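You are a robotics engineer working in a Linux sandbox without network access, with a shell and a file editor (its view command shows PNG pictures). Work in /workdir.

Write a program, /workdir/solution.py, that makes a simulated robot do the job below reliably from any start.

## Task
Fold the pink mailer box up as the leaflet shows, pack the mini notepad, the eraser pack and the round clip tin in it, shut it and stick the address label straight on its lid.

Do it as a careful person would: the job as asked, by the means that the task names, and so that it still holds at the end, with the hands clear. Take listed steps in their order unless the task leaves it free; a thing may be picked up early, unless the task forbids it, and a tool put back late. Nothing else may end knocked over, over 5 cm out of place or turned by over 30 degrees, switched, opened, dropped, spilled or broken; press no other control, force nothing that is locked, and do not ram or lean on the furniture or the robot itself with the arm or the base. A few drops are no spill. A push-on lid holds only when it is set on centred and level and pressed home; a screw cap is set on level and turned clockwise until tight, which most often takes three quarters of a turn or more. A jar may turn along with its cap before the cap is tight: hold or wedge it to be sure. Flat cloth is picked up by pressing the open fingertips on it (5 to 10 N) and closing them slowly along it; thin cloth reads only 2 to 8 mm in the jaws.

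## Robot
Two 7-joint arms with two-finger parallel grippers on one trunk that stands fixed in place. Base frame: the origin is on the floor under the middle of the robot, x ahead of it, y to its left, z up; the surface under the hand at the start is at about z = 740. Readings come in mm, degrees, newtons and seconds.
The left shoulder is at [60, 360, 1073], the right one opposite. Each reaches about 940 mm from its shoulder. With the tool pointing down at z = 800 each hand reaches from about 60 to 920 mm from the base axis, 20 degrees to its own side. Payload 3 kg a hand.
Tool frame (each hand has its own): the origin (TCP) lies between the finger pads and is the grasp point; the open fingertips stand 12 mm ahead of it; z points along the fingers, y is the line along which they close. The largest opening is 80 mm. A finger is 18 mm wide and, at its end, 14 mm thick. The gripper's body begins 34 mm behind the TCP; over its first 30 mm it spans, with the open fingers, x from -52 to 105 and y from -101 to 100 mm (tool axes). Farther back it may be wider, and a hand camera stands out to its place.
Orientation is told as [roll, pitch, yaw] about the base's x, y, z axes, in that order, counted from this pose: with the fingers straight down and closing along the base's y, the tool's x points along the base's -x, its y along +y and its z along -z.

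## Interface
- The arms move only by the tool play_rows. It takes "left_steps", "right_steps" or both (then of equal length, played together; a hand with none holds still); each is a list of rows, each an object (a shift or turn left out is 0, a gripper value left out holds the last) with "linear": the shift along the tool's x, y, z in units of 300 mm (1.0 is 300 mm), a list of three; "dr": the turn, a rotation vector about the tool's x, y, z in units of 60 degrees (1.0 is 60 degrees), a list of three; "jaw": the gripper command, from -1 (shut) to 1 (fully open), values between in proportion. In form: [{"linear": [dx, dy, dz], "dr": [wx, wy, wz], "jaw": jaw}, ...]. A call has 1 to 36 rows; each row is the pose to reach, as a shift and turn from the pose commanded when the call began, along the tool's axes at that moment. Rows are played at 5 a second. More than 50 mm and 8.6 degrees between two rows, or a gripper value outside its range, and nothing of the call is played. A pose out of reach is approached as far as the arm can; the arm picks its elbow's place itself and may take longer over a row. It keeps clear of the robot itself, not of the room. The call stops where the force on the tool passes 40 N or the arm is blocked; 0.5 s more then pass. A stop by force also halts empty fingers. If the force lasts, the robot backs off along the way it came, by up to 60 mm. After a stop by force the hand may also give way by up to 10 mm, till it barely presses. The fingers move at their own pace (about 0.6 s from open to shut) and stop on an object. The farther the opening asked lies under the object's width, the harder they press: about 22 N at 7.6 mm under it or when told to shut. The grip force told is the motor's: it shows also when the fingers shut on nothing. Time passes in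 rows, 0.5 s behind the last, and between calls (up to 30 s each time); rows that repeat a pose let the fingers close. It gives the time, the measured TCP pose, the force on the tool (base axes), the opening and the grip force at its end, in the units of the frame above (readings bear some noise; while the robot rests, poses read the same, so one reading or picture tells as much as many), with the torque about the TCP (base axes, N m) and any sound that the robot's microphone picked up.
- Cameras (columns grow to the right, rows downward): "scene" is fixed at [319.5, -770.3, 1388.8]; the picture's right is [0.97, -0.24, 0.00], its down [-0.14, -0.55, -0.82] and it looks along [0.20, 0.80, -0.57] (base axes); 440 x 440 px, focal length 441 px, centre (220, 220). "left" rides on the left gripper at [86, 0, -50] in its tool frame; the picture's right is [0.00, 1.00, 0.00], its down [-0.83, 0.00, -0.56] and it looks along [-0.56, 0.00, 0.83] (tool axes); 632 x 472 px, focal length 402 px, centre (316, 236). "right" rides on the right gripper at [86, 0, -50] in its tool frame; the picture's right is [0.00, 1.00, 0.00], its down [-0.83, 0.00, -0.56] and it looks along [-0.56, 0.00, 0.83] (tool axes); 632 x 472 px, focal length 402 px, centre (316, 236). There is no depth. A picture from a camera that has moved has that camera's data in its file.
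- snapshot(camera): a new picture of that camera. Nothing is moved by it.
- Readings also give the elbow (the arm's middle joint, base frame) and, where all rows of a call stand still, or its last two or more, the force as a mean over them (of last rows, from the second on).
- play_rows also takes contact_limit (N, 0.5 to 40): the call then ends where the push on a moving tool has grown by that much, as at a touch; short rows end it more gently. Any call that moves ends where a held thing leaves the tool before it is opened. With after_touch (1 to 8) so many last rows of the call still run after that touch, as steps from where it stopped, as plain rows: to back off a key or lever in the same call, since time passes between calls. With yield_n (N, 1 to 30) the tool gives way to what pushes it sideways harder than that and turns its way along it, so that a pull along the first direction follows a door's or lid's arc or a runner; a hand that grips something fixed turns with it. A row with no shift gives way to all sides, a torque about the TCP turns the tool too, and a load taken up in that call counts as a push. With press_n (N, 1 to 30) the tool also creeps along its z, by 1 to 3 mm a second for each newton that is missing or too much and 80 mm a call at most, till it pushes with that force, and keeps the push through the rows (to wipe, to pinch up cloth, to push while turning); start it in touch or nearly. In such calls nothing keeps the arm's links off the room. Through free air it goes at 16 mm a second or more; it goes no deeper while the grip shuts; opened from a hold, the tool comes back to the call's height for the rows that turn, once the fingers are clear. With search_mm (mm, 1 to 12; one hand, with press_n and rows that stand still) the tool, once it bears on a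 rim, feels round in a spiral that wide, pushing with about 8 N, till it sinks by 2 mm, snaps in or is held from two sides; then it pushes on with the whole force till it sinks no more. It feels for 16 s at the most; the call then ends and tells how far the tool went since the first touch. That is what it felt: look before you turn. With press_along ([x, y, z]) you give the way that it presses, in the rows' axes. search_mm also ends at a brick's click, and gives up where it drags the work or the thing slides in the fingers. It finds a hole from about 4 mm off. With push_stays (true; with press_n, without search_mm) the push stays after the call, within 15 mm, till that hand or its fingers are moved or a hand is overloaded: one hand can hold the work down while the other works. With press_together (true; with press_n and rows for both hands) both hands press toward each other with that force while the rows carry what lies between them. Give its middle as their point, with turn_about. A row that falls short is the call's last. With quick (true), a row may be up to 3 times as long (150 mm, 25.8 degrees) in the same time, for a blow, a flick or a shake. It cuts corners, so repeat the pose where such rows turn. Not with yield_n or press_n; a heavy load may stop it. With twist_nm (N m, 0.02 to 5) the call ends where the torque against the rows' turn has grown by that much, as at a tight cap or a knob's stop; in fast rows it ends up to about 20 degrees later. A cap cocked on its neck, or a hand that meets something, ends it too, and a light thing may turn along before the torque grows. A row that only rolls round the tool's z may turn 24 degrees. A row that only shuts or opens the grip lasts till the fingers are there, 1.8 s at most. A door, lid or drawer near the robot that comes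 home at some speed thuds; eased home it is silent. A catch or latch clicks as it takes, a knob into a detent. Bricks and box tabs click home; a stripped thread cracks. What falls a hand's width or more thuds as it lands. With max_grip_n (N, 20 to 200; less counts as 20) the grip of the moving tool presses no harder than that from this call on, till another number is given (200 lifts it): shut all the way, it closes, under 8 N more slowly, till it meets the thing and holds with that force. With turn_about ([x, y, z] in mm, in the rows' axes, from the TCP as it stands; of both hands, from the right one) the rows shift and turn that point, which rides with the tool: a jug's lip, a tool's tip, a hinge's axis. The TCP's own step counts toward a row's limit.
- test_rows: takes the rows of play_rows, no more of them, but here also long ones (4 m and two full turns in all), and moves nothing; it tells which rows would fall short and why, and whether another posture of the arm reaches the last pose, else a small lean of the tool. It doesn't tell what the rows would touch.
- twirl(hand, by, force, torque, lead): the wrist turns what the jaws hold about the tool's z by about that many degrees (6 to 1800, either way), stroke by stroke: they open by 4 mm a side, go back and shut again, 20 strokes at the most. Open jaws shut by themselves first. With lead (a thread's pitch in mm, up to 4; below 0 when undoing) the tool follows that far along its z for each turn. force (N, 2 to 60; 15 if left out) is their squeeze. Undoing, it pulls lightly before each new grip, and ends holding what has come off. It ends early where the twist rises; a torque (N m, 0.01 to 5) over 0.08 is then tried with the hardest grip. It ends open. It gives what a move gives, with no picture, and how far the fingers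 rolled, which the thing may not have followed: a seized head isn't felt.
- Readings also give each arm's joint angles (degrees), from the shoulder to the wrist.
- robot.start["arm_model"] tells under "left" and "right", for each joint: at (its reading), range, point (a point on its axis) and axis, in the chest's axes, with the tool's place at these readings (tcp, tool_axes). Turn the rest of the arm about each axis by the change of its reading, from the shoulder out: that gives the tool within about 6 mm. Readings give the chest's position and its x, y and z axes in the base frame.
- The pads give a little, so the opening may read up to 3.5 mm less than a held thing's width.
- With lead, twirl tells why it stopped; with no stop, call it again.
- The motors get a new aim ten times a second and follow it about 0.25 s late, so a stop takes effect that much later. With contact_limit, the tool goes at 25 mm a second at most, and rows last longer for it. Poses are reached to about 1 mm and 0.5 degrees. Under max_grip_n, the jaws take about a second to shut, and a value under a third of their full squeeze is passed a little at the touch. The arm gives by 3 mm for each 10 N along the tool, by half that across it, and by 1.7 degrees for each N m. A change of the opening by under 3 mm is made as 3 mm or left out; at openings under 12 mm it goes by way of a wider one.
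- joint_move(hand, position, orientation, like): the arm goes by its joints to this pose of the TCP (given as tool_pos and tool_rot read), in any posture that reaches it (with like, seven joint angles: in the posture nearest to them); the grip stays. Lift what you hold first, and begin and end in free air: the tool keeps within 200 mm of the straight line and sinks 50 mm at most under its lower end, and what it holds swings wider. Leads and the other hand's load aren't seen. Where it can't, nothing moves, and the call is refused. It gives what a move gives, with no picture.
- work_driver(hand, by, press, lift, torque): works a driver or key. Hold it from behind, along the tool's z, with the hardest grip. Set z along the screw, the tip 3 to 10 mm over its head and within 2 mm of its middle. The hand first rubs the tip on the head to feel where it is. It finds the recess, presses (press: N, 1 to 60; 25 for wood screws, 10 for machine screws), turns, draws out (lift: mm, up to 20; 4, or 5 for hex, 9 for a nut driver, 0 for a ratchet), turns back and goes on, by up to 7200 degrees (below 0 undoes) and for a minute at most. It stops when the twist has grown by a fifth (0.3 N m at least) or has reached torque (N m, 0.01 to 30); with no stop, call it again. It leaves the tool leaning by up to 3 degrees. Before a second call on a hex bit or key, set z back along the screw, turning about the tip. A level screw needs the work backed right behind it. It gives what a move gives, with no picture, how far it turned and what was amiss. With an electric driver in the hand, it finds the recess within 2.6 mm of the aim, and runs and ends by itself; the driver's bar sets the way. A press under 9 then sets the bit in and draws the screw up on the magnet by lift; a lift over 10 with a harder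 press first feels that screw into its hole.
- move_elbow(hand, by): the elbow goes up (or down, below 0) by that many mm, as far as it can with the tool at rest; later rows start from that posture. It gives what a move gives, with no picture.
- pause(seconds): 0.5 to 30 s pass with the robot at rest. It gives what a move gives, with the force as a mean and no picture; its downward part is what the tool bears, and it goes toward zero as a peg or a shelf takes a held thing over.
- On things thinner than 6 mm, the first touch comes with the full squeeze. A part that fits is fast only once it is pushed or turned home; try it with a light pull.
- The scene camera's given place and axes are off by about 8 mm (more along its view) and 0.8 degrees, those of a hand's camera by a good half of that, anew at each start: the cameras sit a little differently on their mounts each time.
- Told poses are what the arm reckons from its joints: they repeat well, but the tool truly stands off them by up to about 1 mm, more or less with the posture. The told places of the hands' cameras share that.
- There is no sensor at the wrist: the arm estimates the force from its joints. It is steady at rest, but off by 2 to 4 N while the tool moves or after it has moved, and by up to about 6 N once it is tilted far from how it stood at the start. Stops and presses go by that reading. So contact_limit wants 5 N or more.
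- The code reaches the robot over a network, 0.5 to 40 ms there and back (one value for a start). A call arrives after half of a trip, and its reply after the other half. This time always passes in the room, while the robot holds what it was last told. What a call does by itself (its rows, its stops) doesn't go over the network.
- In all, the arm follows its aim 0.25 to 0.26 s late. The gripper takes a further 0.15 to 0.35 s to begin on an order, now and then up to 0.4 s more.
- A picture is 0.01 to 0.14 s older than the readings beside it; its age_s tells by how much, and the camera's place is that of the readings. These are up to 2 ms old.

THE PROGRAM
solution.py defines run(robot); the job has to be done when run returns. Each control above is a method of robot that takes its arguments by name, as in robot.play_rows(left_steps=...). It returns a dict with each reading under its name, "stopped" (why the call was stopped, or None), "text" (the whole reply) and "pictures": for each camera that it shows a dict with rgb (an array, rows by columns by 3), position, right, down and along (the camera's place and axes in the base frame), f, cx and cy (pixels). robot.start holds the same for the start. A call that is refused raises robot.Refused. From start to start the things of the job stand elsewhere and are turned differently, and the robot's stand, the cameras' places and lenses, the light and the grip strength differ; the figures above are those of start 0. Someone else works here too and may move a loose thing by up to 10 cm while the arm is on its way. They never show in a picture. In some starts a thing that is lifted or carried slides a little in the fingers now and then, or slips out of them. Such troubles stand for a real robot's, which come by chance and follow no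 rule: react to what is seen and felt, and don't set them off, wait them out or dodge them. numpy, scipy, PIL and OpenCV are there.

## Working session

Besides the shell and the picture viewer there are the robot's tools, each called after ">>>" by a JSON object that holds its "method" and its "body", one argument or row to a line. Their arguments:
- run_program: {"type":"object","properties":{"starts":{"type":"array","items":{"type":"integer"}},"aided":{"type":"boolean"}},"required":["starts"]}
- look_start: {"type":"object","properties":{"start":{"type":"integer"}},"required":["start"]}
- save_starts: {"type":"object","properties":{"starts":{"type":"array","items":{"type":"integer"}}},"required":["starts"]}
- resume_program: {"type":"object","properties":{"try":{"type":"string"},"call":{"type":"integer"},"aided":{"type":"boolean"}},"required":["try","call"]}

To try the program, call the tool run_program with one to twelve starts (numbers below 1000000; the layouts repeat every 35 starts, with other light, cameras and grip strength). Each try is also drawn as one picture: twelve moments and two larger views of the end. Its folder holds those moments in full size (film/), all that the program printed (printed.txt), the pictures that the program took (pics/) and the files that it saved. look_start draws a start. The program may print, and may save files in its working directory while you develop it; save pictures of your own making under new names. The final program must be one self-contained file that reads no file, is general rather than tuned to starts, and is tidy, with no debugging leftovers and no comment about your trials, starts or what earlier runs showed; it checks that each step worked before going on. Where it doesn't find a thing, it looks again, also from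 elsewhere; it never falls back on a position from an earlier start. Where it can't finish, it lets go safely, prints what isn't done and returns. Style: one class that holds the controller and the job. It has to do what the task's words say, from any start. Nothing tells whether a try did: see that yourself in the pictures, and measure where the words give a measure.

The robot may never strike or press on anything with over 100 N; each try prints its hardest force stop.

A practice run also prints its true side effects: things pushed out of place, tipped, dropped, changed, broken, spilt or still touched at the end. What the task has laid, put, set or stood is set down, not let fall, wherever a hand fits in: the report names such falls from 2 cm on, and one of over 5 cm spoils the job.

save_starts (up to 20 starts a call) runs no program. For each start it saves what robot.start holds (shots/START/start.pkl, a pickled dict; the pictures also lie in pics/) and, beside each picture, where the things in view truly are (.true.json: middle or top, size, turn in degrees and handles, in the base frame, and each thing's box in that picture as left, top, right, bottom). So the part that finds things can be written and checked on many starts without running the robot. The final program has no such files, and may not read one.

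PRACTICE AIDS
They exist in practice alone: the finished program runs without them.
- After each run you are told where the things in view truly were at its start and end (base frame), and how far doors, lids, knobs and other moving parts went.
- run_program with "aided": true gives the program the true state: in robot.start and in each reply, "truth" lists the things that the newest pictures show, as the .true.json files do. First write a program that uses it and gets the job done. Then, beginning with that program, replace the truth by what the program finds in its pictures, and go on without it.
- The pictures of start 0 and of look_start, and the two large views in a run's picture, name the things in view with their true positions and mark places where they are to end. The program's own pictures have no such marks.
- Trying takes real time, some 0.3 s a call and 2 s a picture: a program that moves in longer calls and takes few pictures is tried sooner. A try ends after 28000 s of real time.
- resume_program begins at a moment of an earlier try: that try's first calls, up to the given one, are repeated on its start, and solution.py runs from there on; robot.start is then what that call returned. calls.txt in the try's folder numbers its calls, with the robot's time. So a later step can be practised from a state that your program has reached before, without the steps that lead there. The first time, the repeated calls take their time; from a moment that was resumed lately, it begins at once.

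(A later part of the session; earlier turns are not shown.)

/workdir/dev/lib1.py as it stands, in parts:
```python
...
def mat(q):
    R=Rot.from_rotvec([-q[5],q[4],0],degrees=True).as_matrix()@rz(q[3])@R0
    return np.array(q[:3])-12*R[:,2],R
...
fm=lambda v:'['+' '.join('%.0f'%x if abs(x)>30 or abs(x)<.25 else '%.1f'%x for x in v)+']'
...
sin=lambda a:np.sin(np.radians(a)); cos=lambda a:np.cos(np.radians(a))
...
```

```bash
cd /workdir; ls; ls dev runs; cat dev/lib1.py; cat dev/job1.py; tail -30 solution.py
```

```text
dev
pics
runs
shots
solution.py
start0
view
dev:
arm.py
geo.py
job1.py
lay.py
lib0.py
lib1.py
maps.py
mont.py
ortho.py
p.sh
sheet.py
t1.py
tr.py

runs:
003_start0
004_start0
005_start26
006_start26
007_start26
008_start26
009_start26
010_start0
011_start0
012_start0
013_start0
014_start0
015_start0
016_start0
017_start0
018_start0
019_start0
020_start0
021_start16
022_start16
023_start0
024_start0
025_start0
026_start0
027_start0
028_start0
029_start0
import numpy as np, cv2, json, time, pickle
from scipy.spatial.transform import Rotation as Rot
np.set_printoptions(precision=1,suppress=True,linewidth=200)
R0=np.diag([-1.,1,-1]); TABLE=740.
def rz(a): return Rot.from_euler('z',a,degrees=True).as_matrix()
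def rpy(r,p,y): return Rot.from_euler('xyz',[r,p,y],degrees=True).as_matrix()@R0
def mat(q):
    R=Rot.from_rotvec([-q[5],q[4],0],degrees=True).as_matrix()@rz(q[3])@R0
    return np.array(q[:3])-12*R[:,2],R
def vec(p,R,near):
    up=-R[:,2]; a=np.degrees(np.arccos(np.clip(up[2],-1,1))); d=up[:2]/max(np.linalg.norm(up[:2]),1e-9)*a
    M=Rot.from_rotvec([-d[1],d[0],0],degrees=True).as_matrix().T@R@R0
    y=np.degrees(np.arctan2(M[1,0],M[0,0])); y=near+(y-near+180)%360-180
    return np.r_[p+12*R[:,2],y,d]
fm=lambda v:'['+' '.join('%.0f'%x if abs(x)>30 or abs(x)<.25 else '%.1f'%x for x in v)+']'
class B:
    def __init__(s,robot):
        s.r=robot; s.last=robot.start; s.cmd={}
        for h in('left','right'):
            s.cmd[h]=s.meas(h)
        s.box=np.zeros(3); s.t0=time.time()
    def meas(s,h):
        j=s.last[h+'_joint angles']; p=np.array(s.last[h+'_tool_pos'],float)
        az=np.degrees(np.arctan2(p[1]-(360 if h=='left' else -360),p[0]-60))
        return vec(p,rpy(*s.last[h+'_tool_rot']),s.cmd[h][3] if h in s.cmd else az-j[6])
    def sync(s,h): s.cmd[h]=s.meas(h)
    def W(s,x,y,z,yaw=0,lx=0,ly=0):
        R=rz(s.box[2]); return np.r_[R@[x,y,z]+[s.box[0],s.box[1],TABLE],yaw+s.box[2],(R@[lx,ly,0])[:2]]
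    def L(s,q):
        R=rz(-s.box[2]); return np.r_[R@(q[:3]-[s.box[0],s.box[1],TABLE]),q[3]-s.box[2],(R@[q[4],q[5],0])[:2]]
    def F(s,h): return rz(-s.box[2])@s.last[h+'_wrist_force']
    def go(s,h,*qs,jaw=None,step=40,ang=7,hold=0,**kw):
        return s.go2({h:qs},jaw={h:jaw},step=step,ang=ang,hold=hold,**kw)
    def go2(s,paths,jaw={},step=40,ang=7,hold=0,**kw):
        s.log=getattr(s,'log',[])
        P={}
        for h,qs in paths.items():
            P[h]=[]; a=s.cmd[h]
            for q in qs:
                q=np.array(q,float)
                if len(q)==6: q=np.r_[q,np.nan if jaw.get(h) is None else jaw[h]]
                a=np.r_[a[:6],q[6]]; da=abs(q[3]-a[3])+np.linalg.norm(q[4:6]-a[4:6])
                n=max(1,int(np.ceil(max((np.linalg.norm(q[:3]-a[:3])+da*.21)/step,da/ang))))
                P[h]+=[a+(q-a)*k/n for k in range(1,n+1)]; a=q
        n=max(len(v) for v in P.values())+hold
        for h in P: P[h]+=[P[h][-1]]*(n-len(P[h]))
        for i in range(0,n,36):
            args={}
            for h in P:
                p0,Ra=mat(s.cmd[h]); rows=[]
                for q in P[h][i:i+36]:
                    p,R=mat(q)
                    row=dict(linear=(Ra.T@(p-p0)/300).tolist(),dr=(Rot.from_matrix(Ra.T@R).as_rotvec(degrees=True)/60).tolist())
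                    if q[6]==q[6]: row['jaw']=float(np.clip(q[6]/40-1,-1,1))
                    rows.append(row)
                args[h+'_steps']=rows
            s.last=s.r.play_rows(**args,**kw)
            for h in P: s.cmd[h]=P[h][i:i+36][-1][:6]
            s.log.append({k:v for k,v in s.last.items() if k!='pictures'}); pickle.dump(s.log,open('log.pkl','wb'))
            for l in s.last['text'].split('\n'):
                if not l.startswith(('t:','left_','right_','chest','stops so','left joints','right joints')): print('   |',l[:200])
            if s.last['stopped'] or 'out of reach' in s.last['text']:
                for h in P: s.sync(h)
                break
        return s.last
    def show(s,tag,*hs):
        print('%.1f'%s.last['t'],tag,*[f"{h[0]} {fm(s.L(s.meas(h)))} F{fm(s.F(h))} w{s.last[h+'_width']:.0f} g{s.last[h+'_grasp_force']:.0f}" for h in hs],s.angles())
    def snap(s,c='scene'):
        r=s.r.snapshot(camera=c); s.last=dict(s.last); s.last['truth']=r.get('truth'); return r
    def truth(s): return {t['name']:t for t in (s.last.get('truth') or [])}
    def angles(s):
        T=s.truth(); o=[]
        for n,t in sorted(T.items()):
            if 'now' in t and abs(t['now'])>1.5: o.append(''.join(w[0] for w in n.split()[3:])+('d' if n.endswith('lid') else '')+'=%.0f'%t['now'])
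        if 'pink mailer box' in T:
            t=T['pink mailer box']; o.append(f"box{fm(t['centre'])},{t['yaw']+90:.0f},{t['tilt']}")
        return ' '.join(o)
    def truebox(s):
        T=s.truth(); t=T['pink mailer box']; s.box=np.array([t['centre'][0],t['centre'][1],(t['yaw']+90+180)%360-180])
sin=lambda a:np.sin(np.radians(a)); cos=lambda a:np.cos(np.radians(a))
def _test(s,paths,show=True):
    args={}
    n=max(len(v) for v in paths.values())
    for h,qs in paths.items():
        p0,Ra=mat(s.cmd[h]); rows=[]
        for q in list(qs)+[qs[-1]]*(n-len(qs)):
            p,R=mat(q); rows.append(dict(linear=(Ra.T@(p-p0)/300).tolist(),dr=(Rot.from_matrix(Ra.T@R).as_rotvec(degrees=True)/60).tolist()))
        args[h+'_steps']=rows
    try: r=s.r.test_rows(**args)
    except Exception as e: return 'REF '+str(e)[:200]
    return r['text']
B.test=_test
def _along(s,h,d): return (mat(s.cmd[h])[1].T@rz(s.box[2])@np.array(d,float)).tolist()
B.along=_along
def _hold(s,h,q,n=22):
    s.go(h,q,step=5); s.go(h,q,hold=6,press_n=n,push_stays=True,press_along=s.along(h,[0,0,-1])); s.sync(h)
B.hold=_hold
HAND={1:'left',-1:'right'}
class J(B):
    def up(s,h,z=200):
        q=s.L(s.cmd[h]); q[2]=max(q[2],z); s.go(h,s.W(*q))
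    def chk(s,tag,*h):
        s.show(tag,*h)
        if s.last['stopped'] and 'changed by as much' not in s.last['text']: s.snap(); raise SystemExit
    def look(s):
        s.snap(); T=s.truth()
        for c in ('right','left'):
            if 'pink mailer box' in s.truth(): break
            s.snap(c)
        s.truebox()
    def thrust(s,h,P,x0,R,fs,sg=1):
        """P(d,u,z,twist,roll): pose d along flap, u across"""
        s.go(h,P(x0+18,0,60,3,0),P(x0+18,0,8,3,0),jaw=48)
        s.go(h,P(x0+18,0,-2,3,0),step=1.2,contact_limit=5)
        z=s.L(s.meas(h))[2]+.2
        s.go(h,P(x0+18,0,z,3,0),hold=1)
        s.go(h,P(x0+3,0,z,3,0),step=1.2,contact_limit=5); s.show('edge',h)
        ax=(s.L(P(1,0,0,0,0))-s.L(P(0,0,0,0,0)))[:3]
        def at(): q=s.L(s.cmd[h]); return q[:3]@ax,q[2]
        def pr(q,**k):
            s.go(h,q,press_n=7,press_along=s.along(h,-ax),**k); s.sync(h); return at()
        d,_=at(); d,z=pr(P(d,0,z,3,0),hold=2); s.show('press',h)
        d,z=pr(P(d-400/R,0,z+R*.115,3,0),step=2.5); s.show('rise',h)
        d,z=pr(P(d,.6,z-38*sin(12),3,12),ang=2.5)
        d,z=pr(P(d,.6,z,-3,12),ang=2); s.show('swap',h)
        d,z=pr(P(d-R*.016,0,z+R*.09,-3,12),step=4); s.show('rise',h)
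        s.go(h,*[P(d+(R+dr)*cos(f)-R*cos(12),0,z+(R+dr)*sin(f)-R*sin(12),-3,12) for f,dr in fs],step=12); s.show('arc',h)
    def flaphold(s,side):
        h=HAND[side]; s.go(h,s.W(0,side*195,170,-90*side,0,18*side),s.W(0,side*195,15,-90*side,0,18*side),jaw=66)
        s.hold(h,s.W(0,side*195,5.5,-90*side,0,18*side),25)
    def back1(s):
        W=s.W; h='right'
        s.go2({'left':[W(-15,30,170,0,5,0),W(-15,30,15,0,5,0)],h:[W(315,-10,170,3)]},jaw={'left':66,h:48})
        s.hold('left',W(-15,30,4,0,5,0)); s.chk('hold','left')
        P=lambda d,u,z,tw,ro: W(d,-10+u,z,tw,0,-ro)
        s.thrust(h,P,297,239,[(16,.3),(20,.8),(25,1.3),(30,2),(36,2.5),(43,2.5),(50,2.5),(57,2.5),(64,2.5),(70,2.5)])
        s.last=s.r.pause(seconds=2)
        q=s.L(s.cmd[h]); s.go(h,*[W(56.4+250*cos(f)+12,-10,245*sin(f)-12,-3,0,-12) for f in (60,50,40)],W(310,-10,160,0),step=20); s.look(); s.chk('back1',h,'left')
    def back2(s):
        W=s.W; h='right'; s.up('left',170); s.flaphold(1); s.chk('hold','left')
        A=lambda f,ov=25: W(56.4+241*cos(f)+10,-40,241*sin(f)-ov,0,0,-12)
        s.go(h,W(310,-40,70,0,0,-12),jaw=0)
        for fs in ((24,30,36,43,50,60),(70,80,90,100)):
            s.go(h,*[A(f) for f in fs],step=15); s.chk('f%d'%fs[-1],h,'left')
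        C=lambda t,r: W(56.4+r*cos(t)+1.5*sin(t)+9,-40,1.5+r*sin(t)-1.5*cos(t),0,0,-12)
        for t in (110,120,130,137,143):
            s.go(h,C(t,215),step=15); s.chk('t%d'%t,h,'left')
        s.last=s.r.pause(seconds=5); s.snap(); s.chk('held',h,'left')
        s.go(h,C(130,220),C(115,225),C(100,228),C(85,230),C(72,235),C(72,290),step=25); s.look(); s.chk('free',h,'left')
    def front2(s):
        W=s.W; h='right'; o=(0,-10,-12)
        P=lambda t,r=60: W(-56.5-r*cos(t)-1.5*sin(t)-9,-25,3.5+r*sin(t)-1.5*cos(t),*o)
        s.go(h,W(-60,-60,290,*o),W(-120,-40,150,*o),W(-120,-25,50,*o))
        s.go(h,*[P(t) for t in np.linspace(60,128,9)],step=8); s.chk('128',h,'left')
        s.go(h,P(138),step=1.5,contact_limit=6); s.chk('138',h,'left')
        s.last=s.r.pause(seconds=5); s.chk('held',h,'left')
        s.go(h,*[P(t) for t in np.linspace(125,65,5)],W(-110,-25,130,*o),step=20); s.look(); s.chk('free',h,'left')
        s.go2({'left':[W(-15,30,170,0,5,0),W(-15,30,15,0,5,0)],h:[W(315,-10,170,3)]},jaw={'left':66,h:48})
        s.hold('left',W(-15,30,4,0,5,0)); s.chk('hold','left')
        P=lambda d,u,z,tw,ro: W(d,-10+u,z,tw,0,-ro)
        s.thrust(h,P,297,239,[(16,.3),(20,.8),(25,1.3),(30,2),(36,2.5),(43,2.5),(50,2.5),(57,2.5),(64,2.5),(70,2.5)])
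        s.last=s.r.pause(seconds=2)
        q=s.L(s.cmd[h]); s.go(h,*[W(56.4+250*cos(f)+12,-10,245*sin(f)-12,-3,0,-12) for f in (60,50,40)],W(310,-10,160,0),step=20); s.look(); s.chk('back1',h,'left')
    def back2(s):
        W=s.W; h='right'; s.up('left',170); s.flaphold(1); s.chk('hold','left')
        A=lambda f,ov=25: W(56.4+241*cos(f)+10,-40,241*sin(f)-ov,0,0,-12)
        s.go(h,W(310,-40,70,0,0,-12),jaw=0)
        for fs in ((24,30,36,43,50,60),(70,80,90,100)):
            s.go(h,*[A(f) for f in fs],step=15); s.chk('f%d'%fs[-1],h,'left')
        C=lambda t,r: W(56.4+r*cos(t)+1.5*sin(t)+9,-40,1.5+r*sin(t)-1.5*cos(t),0,0,-12)
        for t in (110,120,130,137,143):
            s.go(h,C(t,215),step=15); s.chk('t%d'%t,h,'left')
        s.last=s.r.pause(seconds=5); s.snap(); s.chk('held',h,'left')
        s.go(h,C(130,220),C(115,225),C(100,228),C(85,230),C(72,235),C(72,290),step=25); s.look(); s.chk('free',h,'left')
    def front2(s):
        W=s.W; h='right'; o=(0,-10,-12)
        P=lambda t,r=60: W(-56.5-r*cos(t)-1.5*sin(t)-9,-25,3.5+r*sin(t)-1.5*cos(t),*o)
        s.go(h,W(-60,-60,290,*o),W(-120,-40,150,*o),W(-120,-25,50,*o))
        s.go(h,*[P(t) for t in np.linspace(60,128,9)],step=8); s.chk('128',h,'left')
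        s.go(h,P(138),step=1.5,contact_limit=6); s.chk('138',h,'left')
        s.last=s.r.pause(seconds=5); s.chk('held',h,'left')
        s.go(h,*[P(t) for t in np.linspace(125,65,5)],W(-110,-25,130,*o),step=20); s.look(); s.chk('free',h,'left')
def run(robot):
    b=J(robot); b.look()
    try:
        b.back2(); b.front2()
    except SystemExit: pass
```

```bash
cd /workdir; tail -5 runs/029_start0/calls.txt; ls runs/029_start0; cat dev/p.sh; cat dev/lay.py; python dev/lay.py
```

```text
111 193.9 s play_rows
112 195.8 s play_rows
113 201.3 s pause
114 203.7 s play_rows
115 203.7 s snapshot
calls.txt
film
film.png
log.pkl
pics
printed.txt
solution.py
#!/bin/bash
# print log of newest run
d=$(ls -d /workdir/runs/*/ | sort | tail -1); echo $d; cut -c1-${2:-230} $d/printed.txt | head -${1:-200}
import json,glob,numpy as np
edge={0:337,1:450,2:307,3:360,4:313,5:393,6:383,7:377,8:393,9:397,10:393,11:337,12:353,13:337,14:397,15:290,16:400,17:313,18:350,19:427,20:357,21:367,22:387,23:383,24:283,25:0,26:390,27:380,28:383,29:327,30:403,31:443,32:470,33:437,34:337}
def things(s):
    T={}
    for f in glob.glob(f'/workdir/shots/{s}/pics/*.true.json'):
        for t in json.load(open(f))['things']: T[t['name']]=t
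    return T
if __name__=='__main__':
  for s in range(35):
    T=things(s); b=T.get('pink mailer box')
    if not b: print(s,'?'); continue
    h=(b['yaw']+90+180)%360-180; c=np.array(b['centre'][:2]); R=np.array([[np.cos(np.radians(h)),np.sin(np.radians(h))],[-np.sin(np.radians(h)),np.cos(np.radians(h))]])
    o=''
    for n in ('label feeder','mini notepad','eraser pack','round clip tin'):
        if n in T: o+=' %s(%4d,%4d)'%(n.split()[-1][:3],*(R@(np.array(T[n]['centre'][:2])-c)))
    print('%2d c(%3d,%4d) h%4d edge%3d tuck(%3d,%4d)'%(s,*c,h,edge[s],*(c+R.T@[297,0])),o)
 0 c(461,  -8) h -10 edge337 tuck(753, -59)  fee( 263,-315) not( -60, 332) pac( 125, 219) tin( -95, 230)
 1 c(607, -60) h -27 edge450 tuck(871,-194)  fee( 237,-248) not( -19, 300) pac( 100, 346) tin(-134, 274)
 2 c(468,  29) h   7 edge307 tuck(762,  65)  not( 206, 243) pac(  97, 194) tin( 123, 304)
 3 c(527,-134) h -16 edge360 tuck(812,-215)  not(-167, 322) pac(  25, 343) tin(-176, 210)
 4 c(485,-124) h   7 edge313 tuck(779, -87)  fee( -80,-313) not(  50, 323) pac( 146, 192) tin( 164, 275)
 5 c(676, -78) h 157 edge393 tuck(402,  38)  not( 264,-193) pac( 138,-231) tin( 232,-309)
 6 c(519,-132) h -13 edge383 tuck(808,-198)  fee( 192,-318) not(-116, 296) pac( 129, 194) tin(  63, 330)
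 7 c(524,  -4) h  -3 edge377 tuck(820, -19)  not(  40, 311) pac( 140, 283) tin( 296, 244)
 8 c(549,  32) h  -5 edge393 tuck(844,   6)  fee(  18,-366) not(-118, 216) pac( -11, 306) tin(  85, 263)
 9 c(622, -51) h  63 edge397 tuck(756, 213)  not( 125, 247) pac( 383, -27) tin( 253, 240)
10 c(529, -13) h  34 edge393 tuck(775, 153)  fee( -82,-359) not( 163, 192) pac( 330, 108) tin( 242, 163)
11 c(472, -76) h -23 edge337 tuck(745,-192)  fee( 275,-238) not(-124, 200) pac( 131, 342) tin( -60, 282)
12 c(517,  -5) h  -6 edge353 tuck(812, -36)  fee(  13,-381) not( 168, 238) pac( 167, 343) tin( -56, 319)
13 c(487, -73) h -19 edge337 tuck(767,-169)  fee( 133,-394) not( 136, 224) pac( 114, 356) tin(-152, 249)
14 c(633, -19) h 130 edge397 tuck(442, 208)  fee(-155, 241) not( 315,-216) pac( 171,-325) tin( 258,-329)
15 c(444, -76) h  11 edge290 tuck(735, -19)  fee( 135,-278) not(  34, 360) pac( 138, 292) tin( 208, 254)
16 c(574, -11) h  -7 edge400 tuck(868, -47)  not(-121, 205) pac( 124, 224) tin( -26, 280)
17 c(435,-124) h  12 edge313 tuck(725, -62)  fee( 115,-301) not( -15, 305) pac( 347, 159) tin( 174, 240)
18 c(592,  18) h  90 edge350 tuck(592, 315)  fee(-344,  -8) not( 290, 142) pac( 308, -89) tin( 196, 208)
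19 c(578, -87) h -14 edge427 tuck(866,-158)  not( -58, 298) pac( 117, 356) tin( 125, 220)
20 c(506,-133) h  24 edge357 tuck(777, -12)  fee(-143,-215) not(  29, 352) pac( 283, 296) tin( 171, 223)
21 c(501, -19) h -10 edge367 tuck(793, -70)  fee(  88,-346) not( -32, 304) pac( 149, 243) tin(  84, 321)
22 c(576,  83) h   0 edge387 tuck(873,  83)  fee( -76,-414) not(-100, 301) pac(  22, 300) tin( 108, 192)
23 c(529,  17) h  -6 edge383 tuck(824, -14)  fee(  38,-325) not( 253, 348) pac( 124, 201) tin( -37, 288)
24 c(543, -48) h 130 edge283 tuck(352, 179)  fee(-165, 296) not( 378, -69) pac( 180,-274) tin( 301,-164)
25 c(585, -23) h  28 edge  0 tuck(847, 116)  not(-141, 217) pac( 141, 214) tin(  70, 321)
26 c(542, -19) h  -3 edge390 tuck(838, -34)  not( -98, 264) pac(  -7, 339) tin( 167, 357)
27 c(551, -53) h  -1 edge380 tuck(847, -58)  fee( -34,-342) not( -45, 328) pac(  95, 318) tin(-126, 314)
28 c(523,  52) h  12 edge383 tuck(813, 113)  fee( -58,-386) not(  16, 305) pac( 207, 259) tin( 326, 214)
29 c(553,-179) h  55 edge327 tuck(723,  64)  fee(-227,-130) not( 304, 280) pac( 256, 175) tin( 102, 228)
30 c(548, -22) h   7 edge403 tuck(842,  14)  fee( 133,-227) not(  41, 307) pac( 198, 241) tin( 149, 355)
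31 c(558,-160) h  -8 edge443 tuck(852,-201)  not( -95, 227) pac( -19, 332) tin( 112, 318)
32 c(571, -13) h -15 edge470 tuck(857, -89)  not( 218, 320) pac(  60, 367) tin(-103, 310)
33 c(563,  59) h -18 edge437 tuck(845, -32)  fee( 195,-398) not(-108, 238) pac( 145, 308) tin( 143, 199)
34 c(492, -92) h  -9 edge337 tuck(785,-138)  not(-119, 256) pac(  93, 300) tin( -90, 366)
```

```bash
cd /workdir; ls runs/029_start0/pics runs/029_start0/film; dev/p.sh 40
```

```text
runs/029_start0/film:
00_118s.png
01_125s.png
02_139s.png
03_149s.png
04_154s.png
05_154s.png
06_172s.png
07_182s.png
08_182s.png
09_186s.png
10_204s.png
11_204s.png

runs/029_start0/pics:
120_scene.json
120_scene.png
121_scene.json
121_scene.png
138_scene.json
138_scene.png
140_scene.json
140_scene.png
147_scene.json
147_scene.png
/workdir/runs/029_start0/
   | stopped in row 20 (left hand): the force on the tool passed its limit at 40 N (the readings are from after the stop); the commanded pose is now the measured one
163.5 hold l [0.4 196 5.6 -90 -0 18.0] F[-8.3 -1.7 24.8] w66 g1 bw=22 fw=72 ld=3 box[439 -9.0 742],-12,0
168.3 f60 r [186 -40 183 -0 -0 -12.1] F[0.7 2.7 -0.6] w0 g17 l [0.6 196 5.6 -90 -0 18.0] F[-7.8 -1.7 24.0] w66 g1 bw=52 fw=72 ld=12 tf=3 box[438 -9.0 742],-12,0
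171.2 f100 r [24.5 -40 212 -0 -0.3 -12.2] F[0.8 1.9 -0.6] w0 g17 l [0.7 196 5.6 -90 -0 18.0] F[-7.1 -1.8 22.5] w66 g0 bw=93 ld=13 tf=3 box[438 -9.0 742],-12,0
172.3 t110 r [-7.1 -40 203 -0 -0.3 -12.1] F[1.4 1.7 -0.8] w0 g17 l [0.7 196 5.6 -90 -0 18.0] F[-5.5 -2.1 23.9] w66 g0 bw=102 fw=72 ld=12 tf=3 box[438 -9.0 742],-12,0
173.5 t120 r [-41 -40 188 -0 -0.3 -12.1] F[0.3 1.6 -0.8] w0 g17 l [0.7 196 5.6 -90 -0 18.0] F[-5.1 -1.8 23.5] w66 g1 fw=72 ld=12 tf=3 box[438 -9.0 742],-12,0
174.6 t130 r [-72 -40 166 -0 -0.3 -12.1] F[-1.6 1.3 1.0] w0 g18 l [0.7 196 5.6 -90 -0 18.0] F[-5.7 -2.1 24.1] w66 g1 fw=72 ld=11 tf=3 box[438 -9.0 742],-12,0
175.5 t137 r [-91 -40 149 -0 -0 -12.1] F[0 0.3 -0] w0 g17 l [0.7 196 5.6 -90 -0 18.0] F[-5.6 -2.0 24.2] w66 g0 fw=72 ld=11 tf=3 box[438 -9.0 742],-12,0
176.4 t143 r [-106 -40 131 -0 -0 -12.1] F[-0.6 2.5 0.4] w0 g17 l [0.7 196 5.6 -90 -0 18.0] F[-5.6 -2.0 24.1] w66 g0 fw=72 ld=13 tf=3 box[438 -9.0 742],-12,0
182.0 held r [-106 -40 131 -0 -0 -12.1] F[-0.5 1.9 0] w0 g17 l [0.7 196 5.6 -90 -0 18.0] F[-5.4 -2.1 23.8] w66 g1 bw=135 fw=72 ld=13 tf=3 box[438 -9.0 742],-12,0
186.1 free r [154 -37 276 0.9 -0 -12.1] F[-1.1 2.0 -0.4] w0 g18 l [-4.8 196 5.6 -89 -0.4 18.0] F[-5.6 -2.2 24.2] w66 g0 bw=76 fw=72 ld=5 box[438 -9.0 742],-12,0
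193.9 128 r [-30 -25.1 51 0 -10.3 -12.2] F[-3.2 3.2 1.6] w0 g18 l [-4.5 196 5.5 -89 -0.4 18.0] F[-6.2 -2.6 26.0] w66 g0 bw=76 fw=127 ld=5 box[439 -9.0 742],-12,0
195.8 138 r [-22.6 -25.0 45 0 -10.3 -12.1] F[-2.5 3.2 3.2] w0 g17 l [-4.5 196 5.5 -89 -0.4 18.0] F[-5.8 -2.4 25.9] w66 g0 bw=76 fw=136 ld=5 box[439 -9.0 741],-12,0
201.3 held r [-22.3 -25.1 44 0 -10.3 -12.1] F[-1.8 3.2 2.5] w0 g17 l [-4.5 196 5.5 -89 -0.4 18.0] F[-5.9 -2.5 26.2] w66 g0 bw=75 fw=137 lfe=-3 ld=5 rfe=-3 box[439 -9.0 742],-12,0
203.7 free r [-111 -24.6 129 -0 -10.1 -12.1] F[1.1 1.9 -1.0] w0 g18 l [-5.5 196 5.5 -89 -0.4 18.1] F[-5.9 -2.0 23.9] w66 g1 bw=75 fw=80 ld=5 box[439 -9.0 742],-12,0
```

View /workdir/runs/029_start0/film.png

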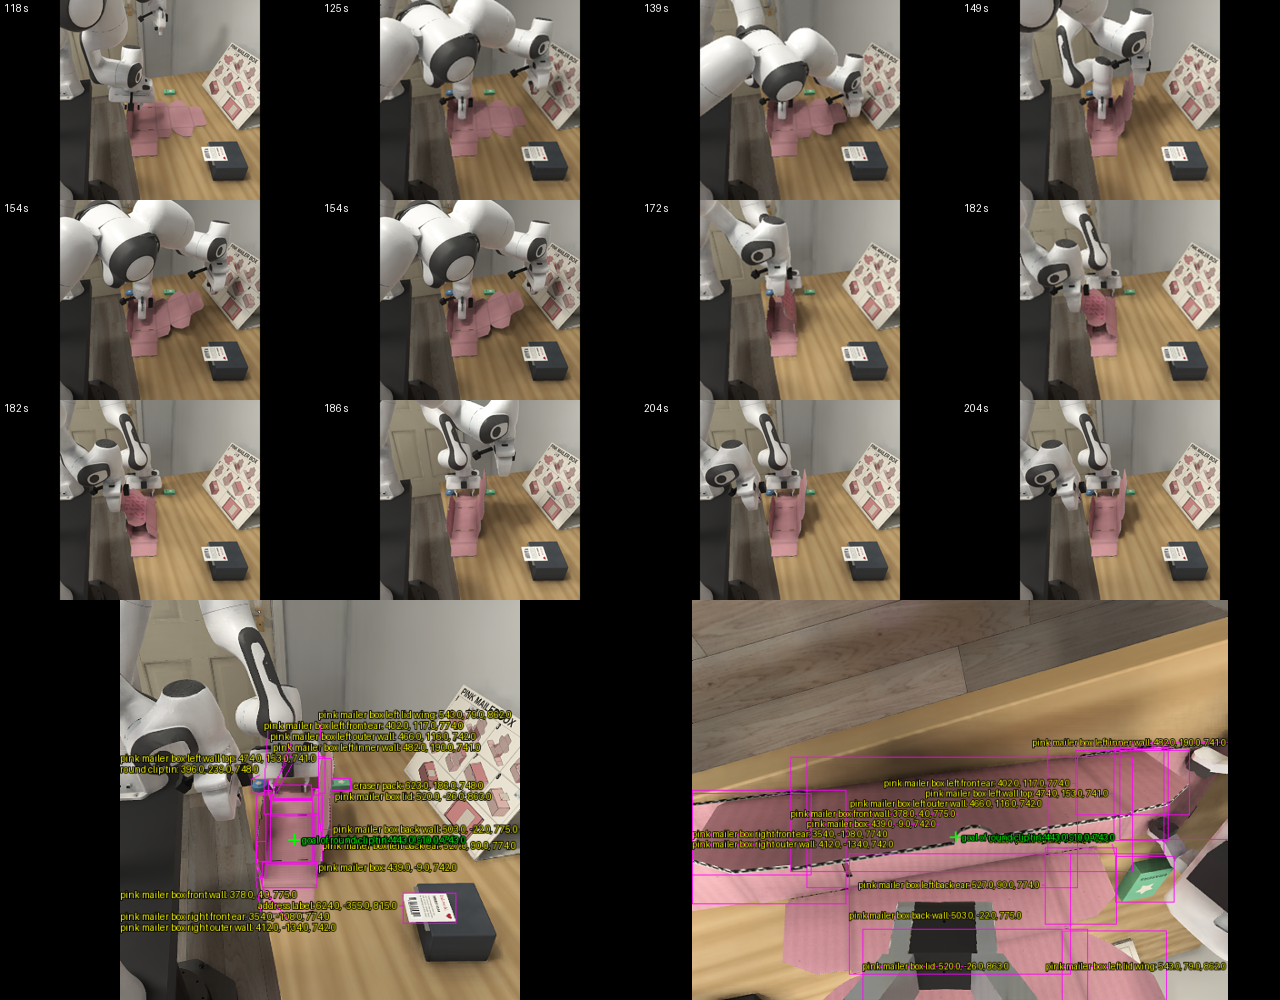

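```bash
cd /workdir; cat > dev/cl.py <<'E'
import numpy as np, cv2, sys
sys.path.insert(0,'/workdir/dev')
from lib1 import *
def fill(poly,st=3.):
    poly=np.array(poly,float); lo=poly.min(0); hi=poly.max(0); P=[]
    for x in np.arange(lo[0],hi[0],st):
        for y in np.arange(lo[1],hi[1],st):
            if cv2.pointPolygonTest(poly.astype('f4'),(x,y),False)>=0: P.append((x,y))
    for a,b in zip(poly,np.roll(poly,-1,0)):
        n=int(np.linalg.norm(b-a)/1.5)+1
        P+=[a+(b-a)*k/n for k in range(n)]
    P=np.array(P); return np.c_[P,np.full(len(P),1.5)]
def rect(x0,x1,y0,y1): return [(x0,y0),(x1,y0),(x1,y1),(x0,y1)]
# name: parent, polygon, hinge point, outward dir
PAN={'base':(None,rect(-56.4,56.4,-93,93),None,None),
 'fw':('base',rect(-125.3,-56.5,-90,90),(-56.5,0),(-1,0)),
 'bw':('base',rect(56.4,125.4,-90,90),(56.4,0),(1,0)),
 'ld':('bw',rect(125.4,234.9,-82,82),(125.4,0),(1,0)),
 'tf':('ld',[(234.9,-77),(280,-77),(292,-70),(297,-58),(297,58),(292,70),(280,77),(234.9,77)],(234.9,0),(1,0))}
for n,g in(('l',1),('r',-1)):
    S=lambda p:[(x,y*g) for x,y in p]
    ear=[(59.5,90),(123.5,90),(118,122),(107.5,142.5),(59.5,142.5)]
    PAN[n+'be']=('bw',S(ear),(0,90*g),(0,g)); PAN[n+'fe']=('fw',S([(-x,y) for x,y in ear]),(0,90*g),(0,g))
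    PAN[n+'ow']=('base',S(rect(-58,58,93.2,162.3)),(0,93.2*g),(0,g))
    PAN[n+'wt']=(n+'ow',S(rect(-55,55,162.3,169.1)),(0,162.3*g),(0,g))
    PAN[n+'iw']=(n+'wt',S([(-54,169.1),(54,169.1),(51,236),(40,236),(40,239),(20,239),(20,236),(-20,236),(-20,239),(-40,239),(-40,236),(-51,236)]),(0,169.1*g),(0,g))
    PAN[n+'lw']=('ld',S([(128,82),(228,82),(207,142),(174,142),(152,133),(137,114)]),(0,82*g),(0,g))
PTS={k:fill(v[1]) for k,v in PAN.items()}
def xf(n,A,P):
    while PAN[n][0]:
        par,_,h,d=PAN[n]; h=np.array([*h,1.5]); ax=np.cross([*d,0],[0,0,1])
        P=Rot.from_rotvec(ax*A.get(n,0),degrees=True).apply(P-h)+h; n=par
    return P
def panels(A): return {n:xf(n,A,PTS[n]) for n in PAN}
def parts(jaw):
    j=jaw/2; o={}
    for g in(1,-1):
        o['tip%+d'%g]=((-9,9),sorted((g*j,g*(j+14))),(0,18))
        o['mid%+d'%g]=((-9,9),sorted((g*j,g*(j+19))),(18,32))
        o['top%+d'%g]=((-10,10),sorted((g*j,g*(j+26))),(32,46))
    o['body']=((-22,22),(-102,102),(46,60)); o['body2']=((-31,31),(-102,102),(60,112))
    o['block']=((-54,-29),(-17,17),(59,96)); o['cam']=((72,110),(-13,13),(60,96)); o['rod']=((30,90),(-6,6),(80,115))
    o['wrist']=((-46,46),(-46,46),(112,300))
    return o
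def local(q,P):
    p,R=mat(q); X=(P-(p+12*R[:,2]))@R; X[:,2]*=-1; return X
def clear(q,jaw,A,lim=12,extra={}):
    out=[]; pn=panels(A); pn.update(extra)
    p,R=mat(q); tip=p+12*R[:,2]
    for hn,b in parts(jaw).items():
        b=np.array(b,float); c=b.mean(1); h=(b[:,1]-b[:,0])/2
        cor=np.array([[x,y,-z] for x in b[0] for y in b[1] for z in b[2]])@R.T+tip
        if cor[:,2].min()<lim: out.append((cor[:,2].min(),hn,'table'))
        for n,P in pn.items():
            d=abs(local(q,P)-c)-h; d=(np.linalg.norm(np.maximum(d,0),axis=1)+np.minimum(d.max(1),0)).min()-1.5
            if d<lim: out.append((d,hn,n))
    return sorted(out)
def pc(q,jaw,A,lim=12,tag='',**k): print(tag,fm(q),' '.join('%s/%s:%.0f'%(h,n,d) for d,h,n in clear(q,jaw,A,lim,**k)[:7]))
E
cat > /tmp/t.py <<'E'
import sys; sys.path.insert(0,'/workdir/dev')
from cl import *
def earpose(th,end,sg,f,yaw,lam,az,r=42,e=42):
    a=np.array([end*cos(th),0,sin(th)]); n=np.array([-end*sin(th),0,cos(th)]); o=np.array([0,sg,0.])
    d=cos(f)*o+sin(f)*n; m=-sin(f)*o+cos(f)*n
    q=np.array([0,0,0,yaw,-lam*cos(az),lam*sin(az)*sg]); R=mat(q)[1]
    cor=np.array([[x,y,0] for x in(-9,9) for y in(-14,14)])@R.T
    k=np.argmax(cor@m)
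    q[:3]=np.array([end*56.4,sg*90,1.5])+r*a+e*d-1.5*m-cor[k]
    return q
A=dict(fw=80,bw=75,ld=5,rfe=81)
for az0,lam0 in((45,35),(60,35),(70,35),(60,25)):
  print(az0,lam0)
  for f in(-8,0,20,45,70,90,110,135):
    az=np.interp(f,[0,45,135],[az0,az0*.8,15]); lam=np.interp(f,[0,45,135],[lam0,lam0*.9,15])
    pc(earpose(75,1,-1,f,az,lam,az,r=40,e=44),0,dict(A,rbe=max(f,0)),tag=f)
E
python /tmp/t.py
```

```text
45 35
-8 [89 -138 43 45 -24.7 -24.7] block/rlw:-13 tip+1/rbe:-3 mid+1/rbe:1 body2/rlw:1 body/rlw:3 body/rfe:6 tip-1/rbe:9
0 [83 -139 45 45 -24.7 -24.7] block/rlw:-10 tip+1/rbe:-6 mid+1/rbe:5 body2/rlw:5 tip-1/rbe:5 body/rfe:6 body/rlw:7
20 [68 -137 49 41 -25.2 -21.9] tip+1/rbe:-5 block/rlw:-3 mid+1/rbe:3 tip-1/rbe:8 body/rfe:8 mid-1/rbe:9
45 [52 -129 53 36 -25.5 -18.5] tip+1/rbe:-3 mid+1/rbe:3 block/rlw:9 tip-1/rbe:11 mid-1/rbe:11
70 [27.4 -123 47 30 -23.3 -13.5] tip+1/rbe:0 mid+1/rbe:3 body/rfe:9 body/fw:11
90 [22.8 -108 48 25.5 -21.0 -10.0] tip+1/rbe:0 mid+1/rbe:3
110 [23.4 -92 48 20.8 -18.3 -7.0] tip+1/rbe:0 mid+1/rbe:4 tip-1/rbe:11
135 [31 -76 46 15.0 -14.5 -3.9] tip+1/rbe:0 mid+1/rbe:6 tip-1/rbe:7 block/rlw:10 block/ld:10 cam/fw:10
60 35
-8 [90 -134 43 60 -17.5 -30] block/rlw:-14 tip+1/rbe:-2 body2/rlw:-1 mid+1/rbe:0 body/rlw:2 tip-1/rbe:12 mid-1/rbe:12
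0 [84 -135 45 60 -17.5 -30] block/rlw:-13 tip+1/rbe:-6 body2/rlw:2 mid+1/rbe:4 body/rlw:5 tip-1/rbe:7 mid-1/rbe:8
20 [69 -134 49 55 -19.3 -27.3] block/rlw:-4 tip+1/rbe:-4 mid+1/rbe:3 body2/rlw:7 tip-1/rbe:9 mid-1/rbe:10 body/rlw:10
45 [43 -137 43 48 -21.1 -23.4] tip+1/rbe:-1 mid+1/rbe:3 body/rfe:7 body/fw:11
70 [29.8 -122 47 39 -21.0 -16.9] tip+1/rbe:0 mid+1/rbe:3 body/fw:7 body/rfe:9
90 [24.5 -108 48 32 -19.8 -12.1] tip+1/rbe:0 mid+1/rbe:3 tip-1/rbe:12
110 [24.3 -93 48 24.2 -17.9 -8.0] tip+1/rbe:0 mid+1/rbe:4 tip-1/rbe:10
135 [31 -76 46 15.0 -14.5 -3.9] tip+1/rbe:0 mid+1/rbe:6 tip-1/rbe:7 block/rlw:10 block/ld:10 cam/fw:10
70 35
-8 [90 -131 43 70 -12.0 -33] block/rlw:-14 body2/rlw:-3 tip+1/rbe:-0 mid+1/rbe:1 body/rlw:2
0 [84 -132 45 70 -12.0 -33] block/rlw:-14 tip+1/rbe:-5 body2/rlw:-1 mid+1/rbe:3 body/rlw:4 tip-1/rbe:8 mid-1/rbe:9
20 [63 -145 39 64 -14.8 -30] tip+1/rbe:-3 block/rlw:-2 mid+1/rbe:3 tip-1/rbe:10 mid-1/rbe:11
45 [45 -136 43 56 -17.6 -26.1] tip+1/rbe:-1 mid+1/rbe:3
70 [31 -122 47 45 -19.2 -18.9] tip+1/rbe:0 mid+1/rbe:3 body/fw:7 body/rfe:9
90 [25.6 -108 48 36 -18.9 -13.5] tip+1/rbe:0 mid+1/rbe:4 body/fw:11 tip-1/rbe:11
110 [24.9 -93 48 26.4 -17.5 -8.7] tip+1/rbe:0 mid+1/rbe:4 tip-1/rbe:10
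135 [31 -76 46 15.0 -14.5 -3.9] tip+1/rbe:0 mid+1/rbe:6 tip-1/rbe:7 block/rlw:10 block/ld:10 cam/fw:10
60 25
-8 [90 -133 42 60 -12.5 -21.7] block/rlw:-13 body2/rlw:-12 body/rlw:-6 tip+1/rbe:-1 mid+1/rbe:-0 top+1/rlw:7 wrist/rlw:10
0 [84 -134 44 60 -12.5 -21.7] block/rlw:-14 body2/rlw:-9 tip+1/rbe:-5 body/rlw:-4 mid+1/rbe:3 tip-1/rbe:7 top+1/rlw:8
20 [70 -133 47 55 -13.8 -19.5] block/rlw:-10 body2/rlw:-4 tip+1/rbe:-4 body/rlw:2 mid+1/rbe:3 tip-1/rbe:9 mid-1/rbe:10
45 [43 -138 44 48 -15.1 -16.7] tip+1/rbe:-2 mid+1/rbe:2 block/rlw:8 body/rfe:11 tip-1/rbe:12
70 [29.5 -123 48 39 -15.9 -12.8] tip+1/rbe:0 mid+1/rbe:3
90 [24.3 -108 49 32 -16.0 -9.8] tip+1/rbe:0 mid+1/rbe:3 tip-1/rbe:12
110 [24.2 -93 48 24.2 -15.6 -7.0] tip+1/rbe:0 mid+1/rbe:4 tip-1/rbe:10
135 [31 -76 46 15.0 -14.5 -3.9] tip+1/rbe:0 mid+1/rbe:6 tip-1/rbe:7 block/rlw:10 block/ld:10 cam/fw:10
```

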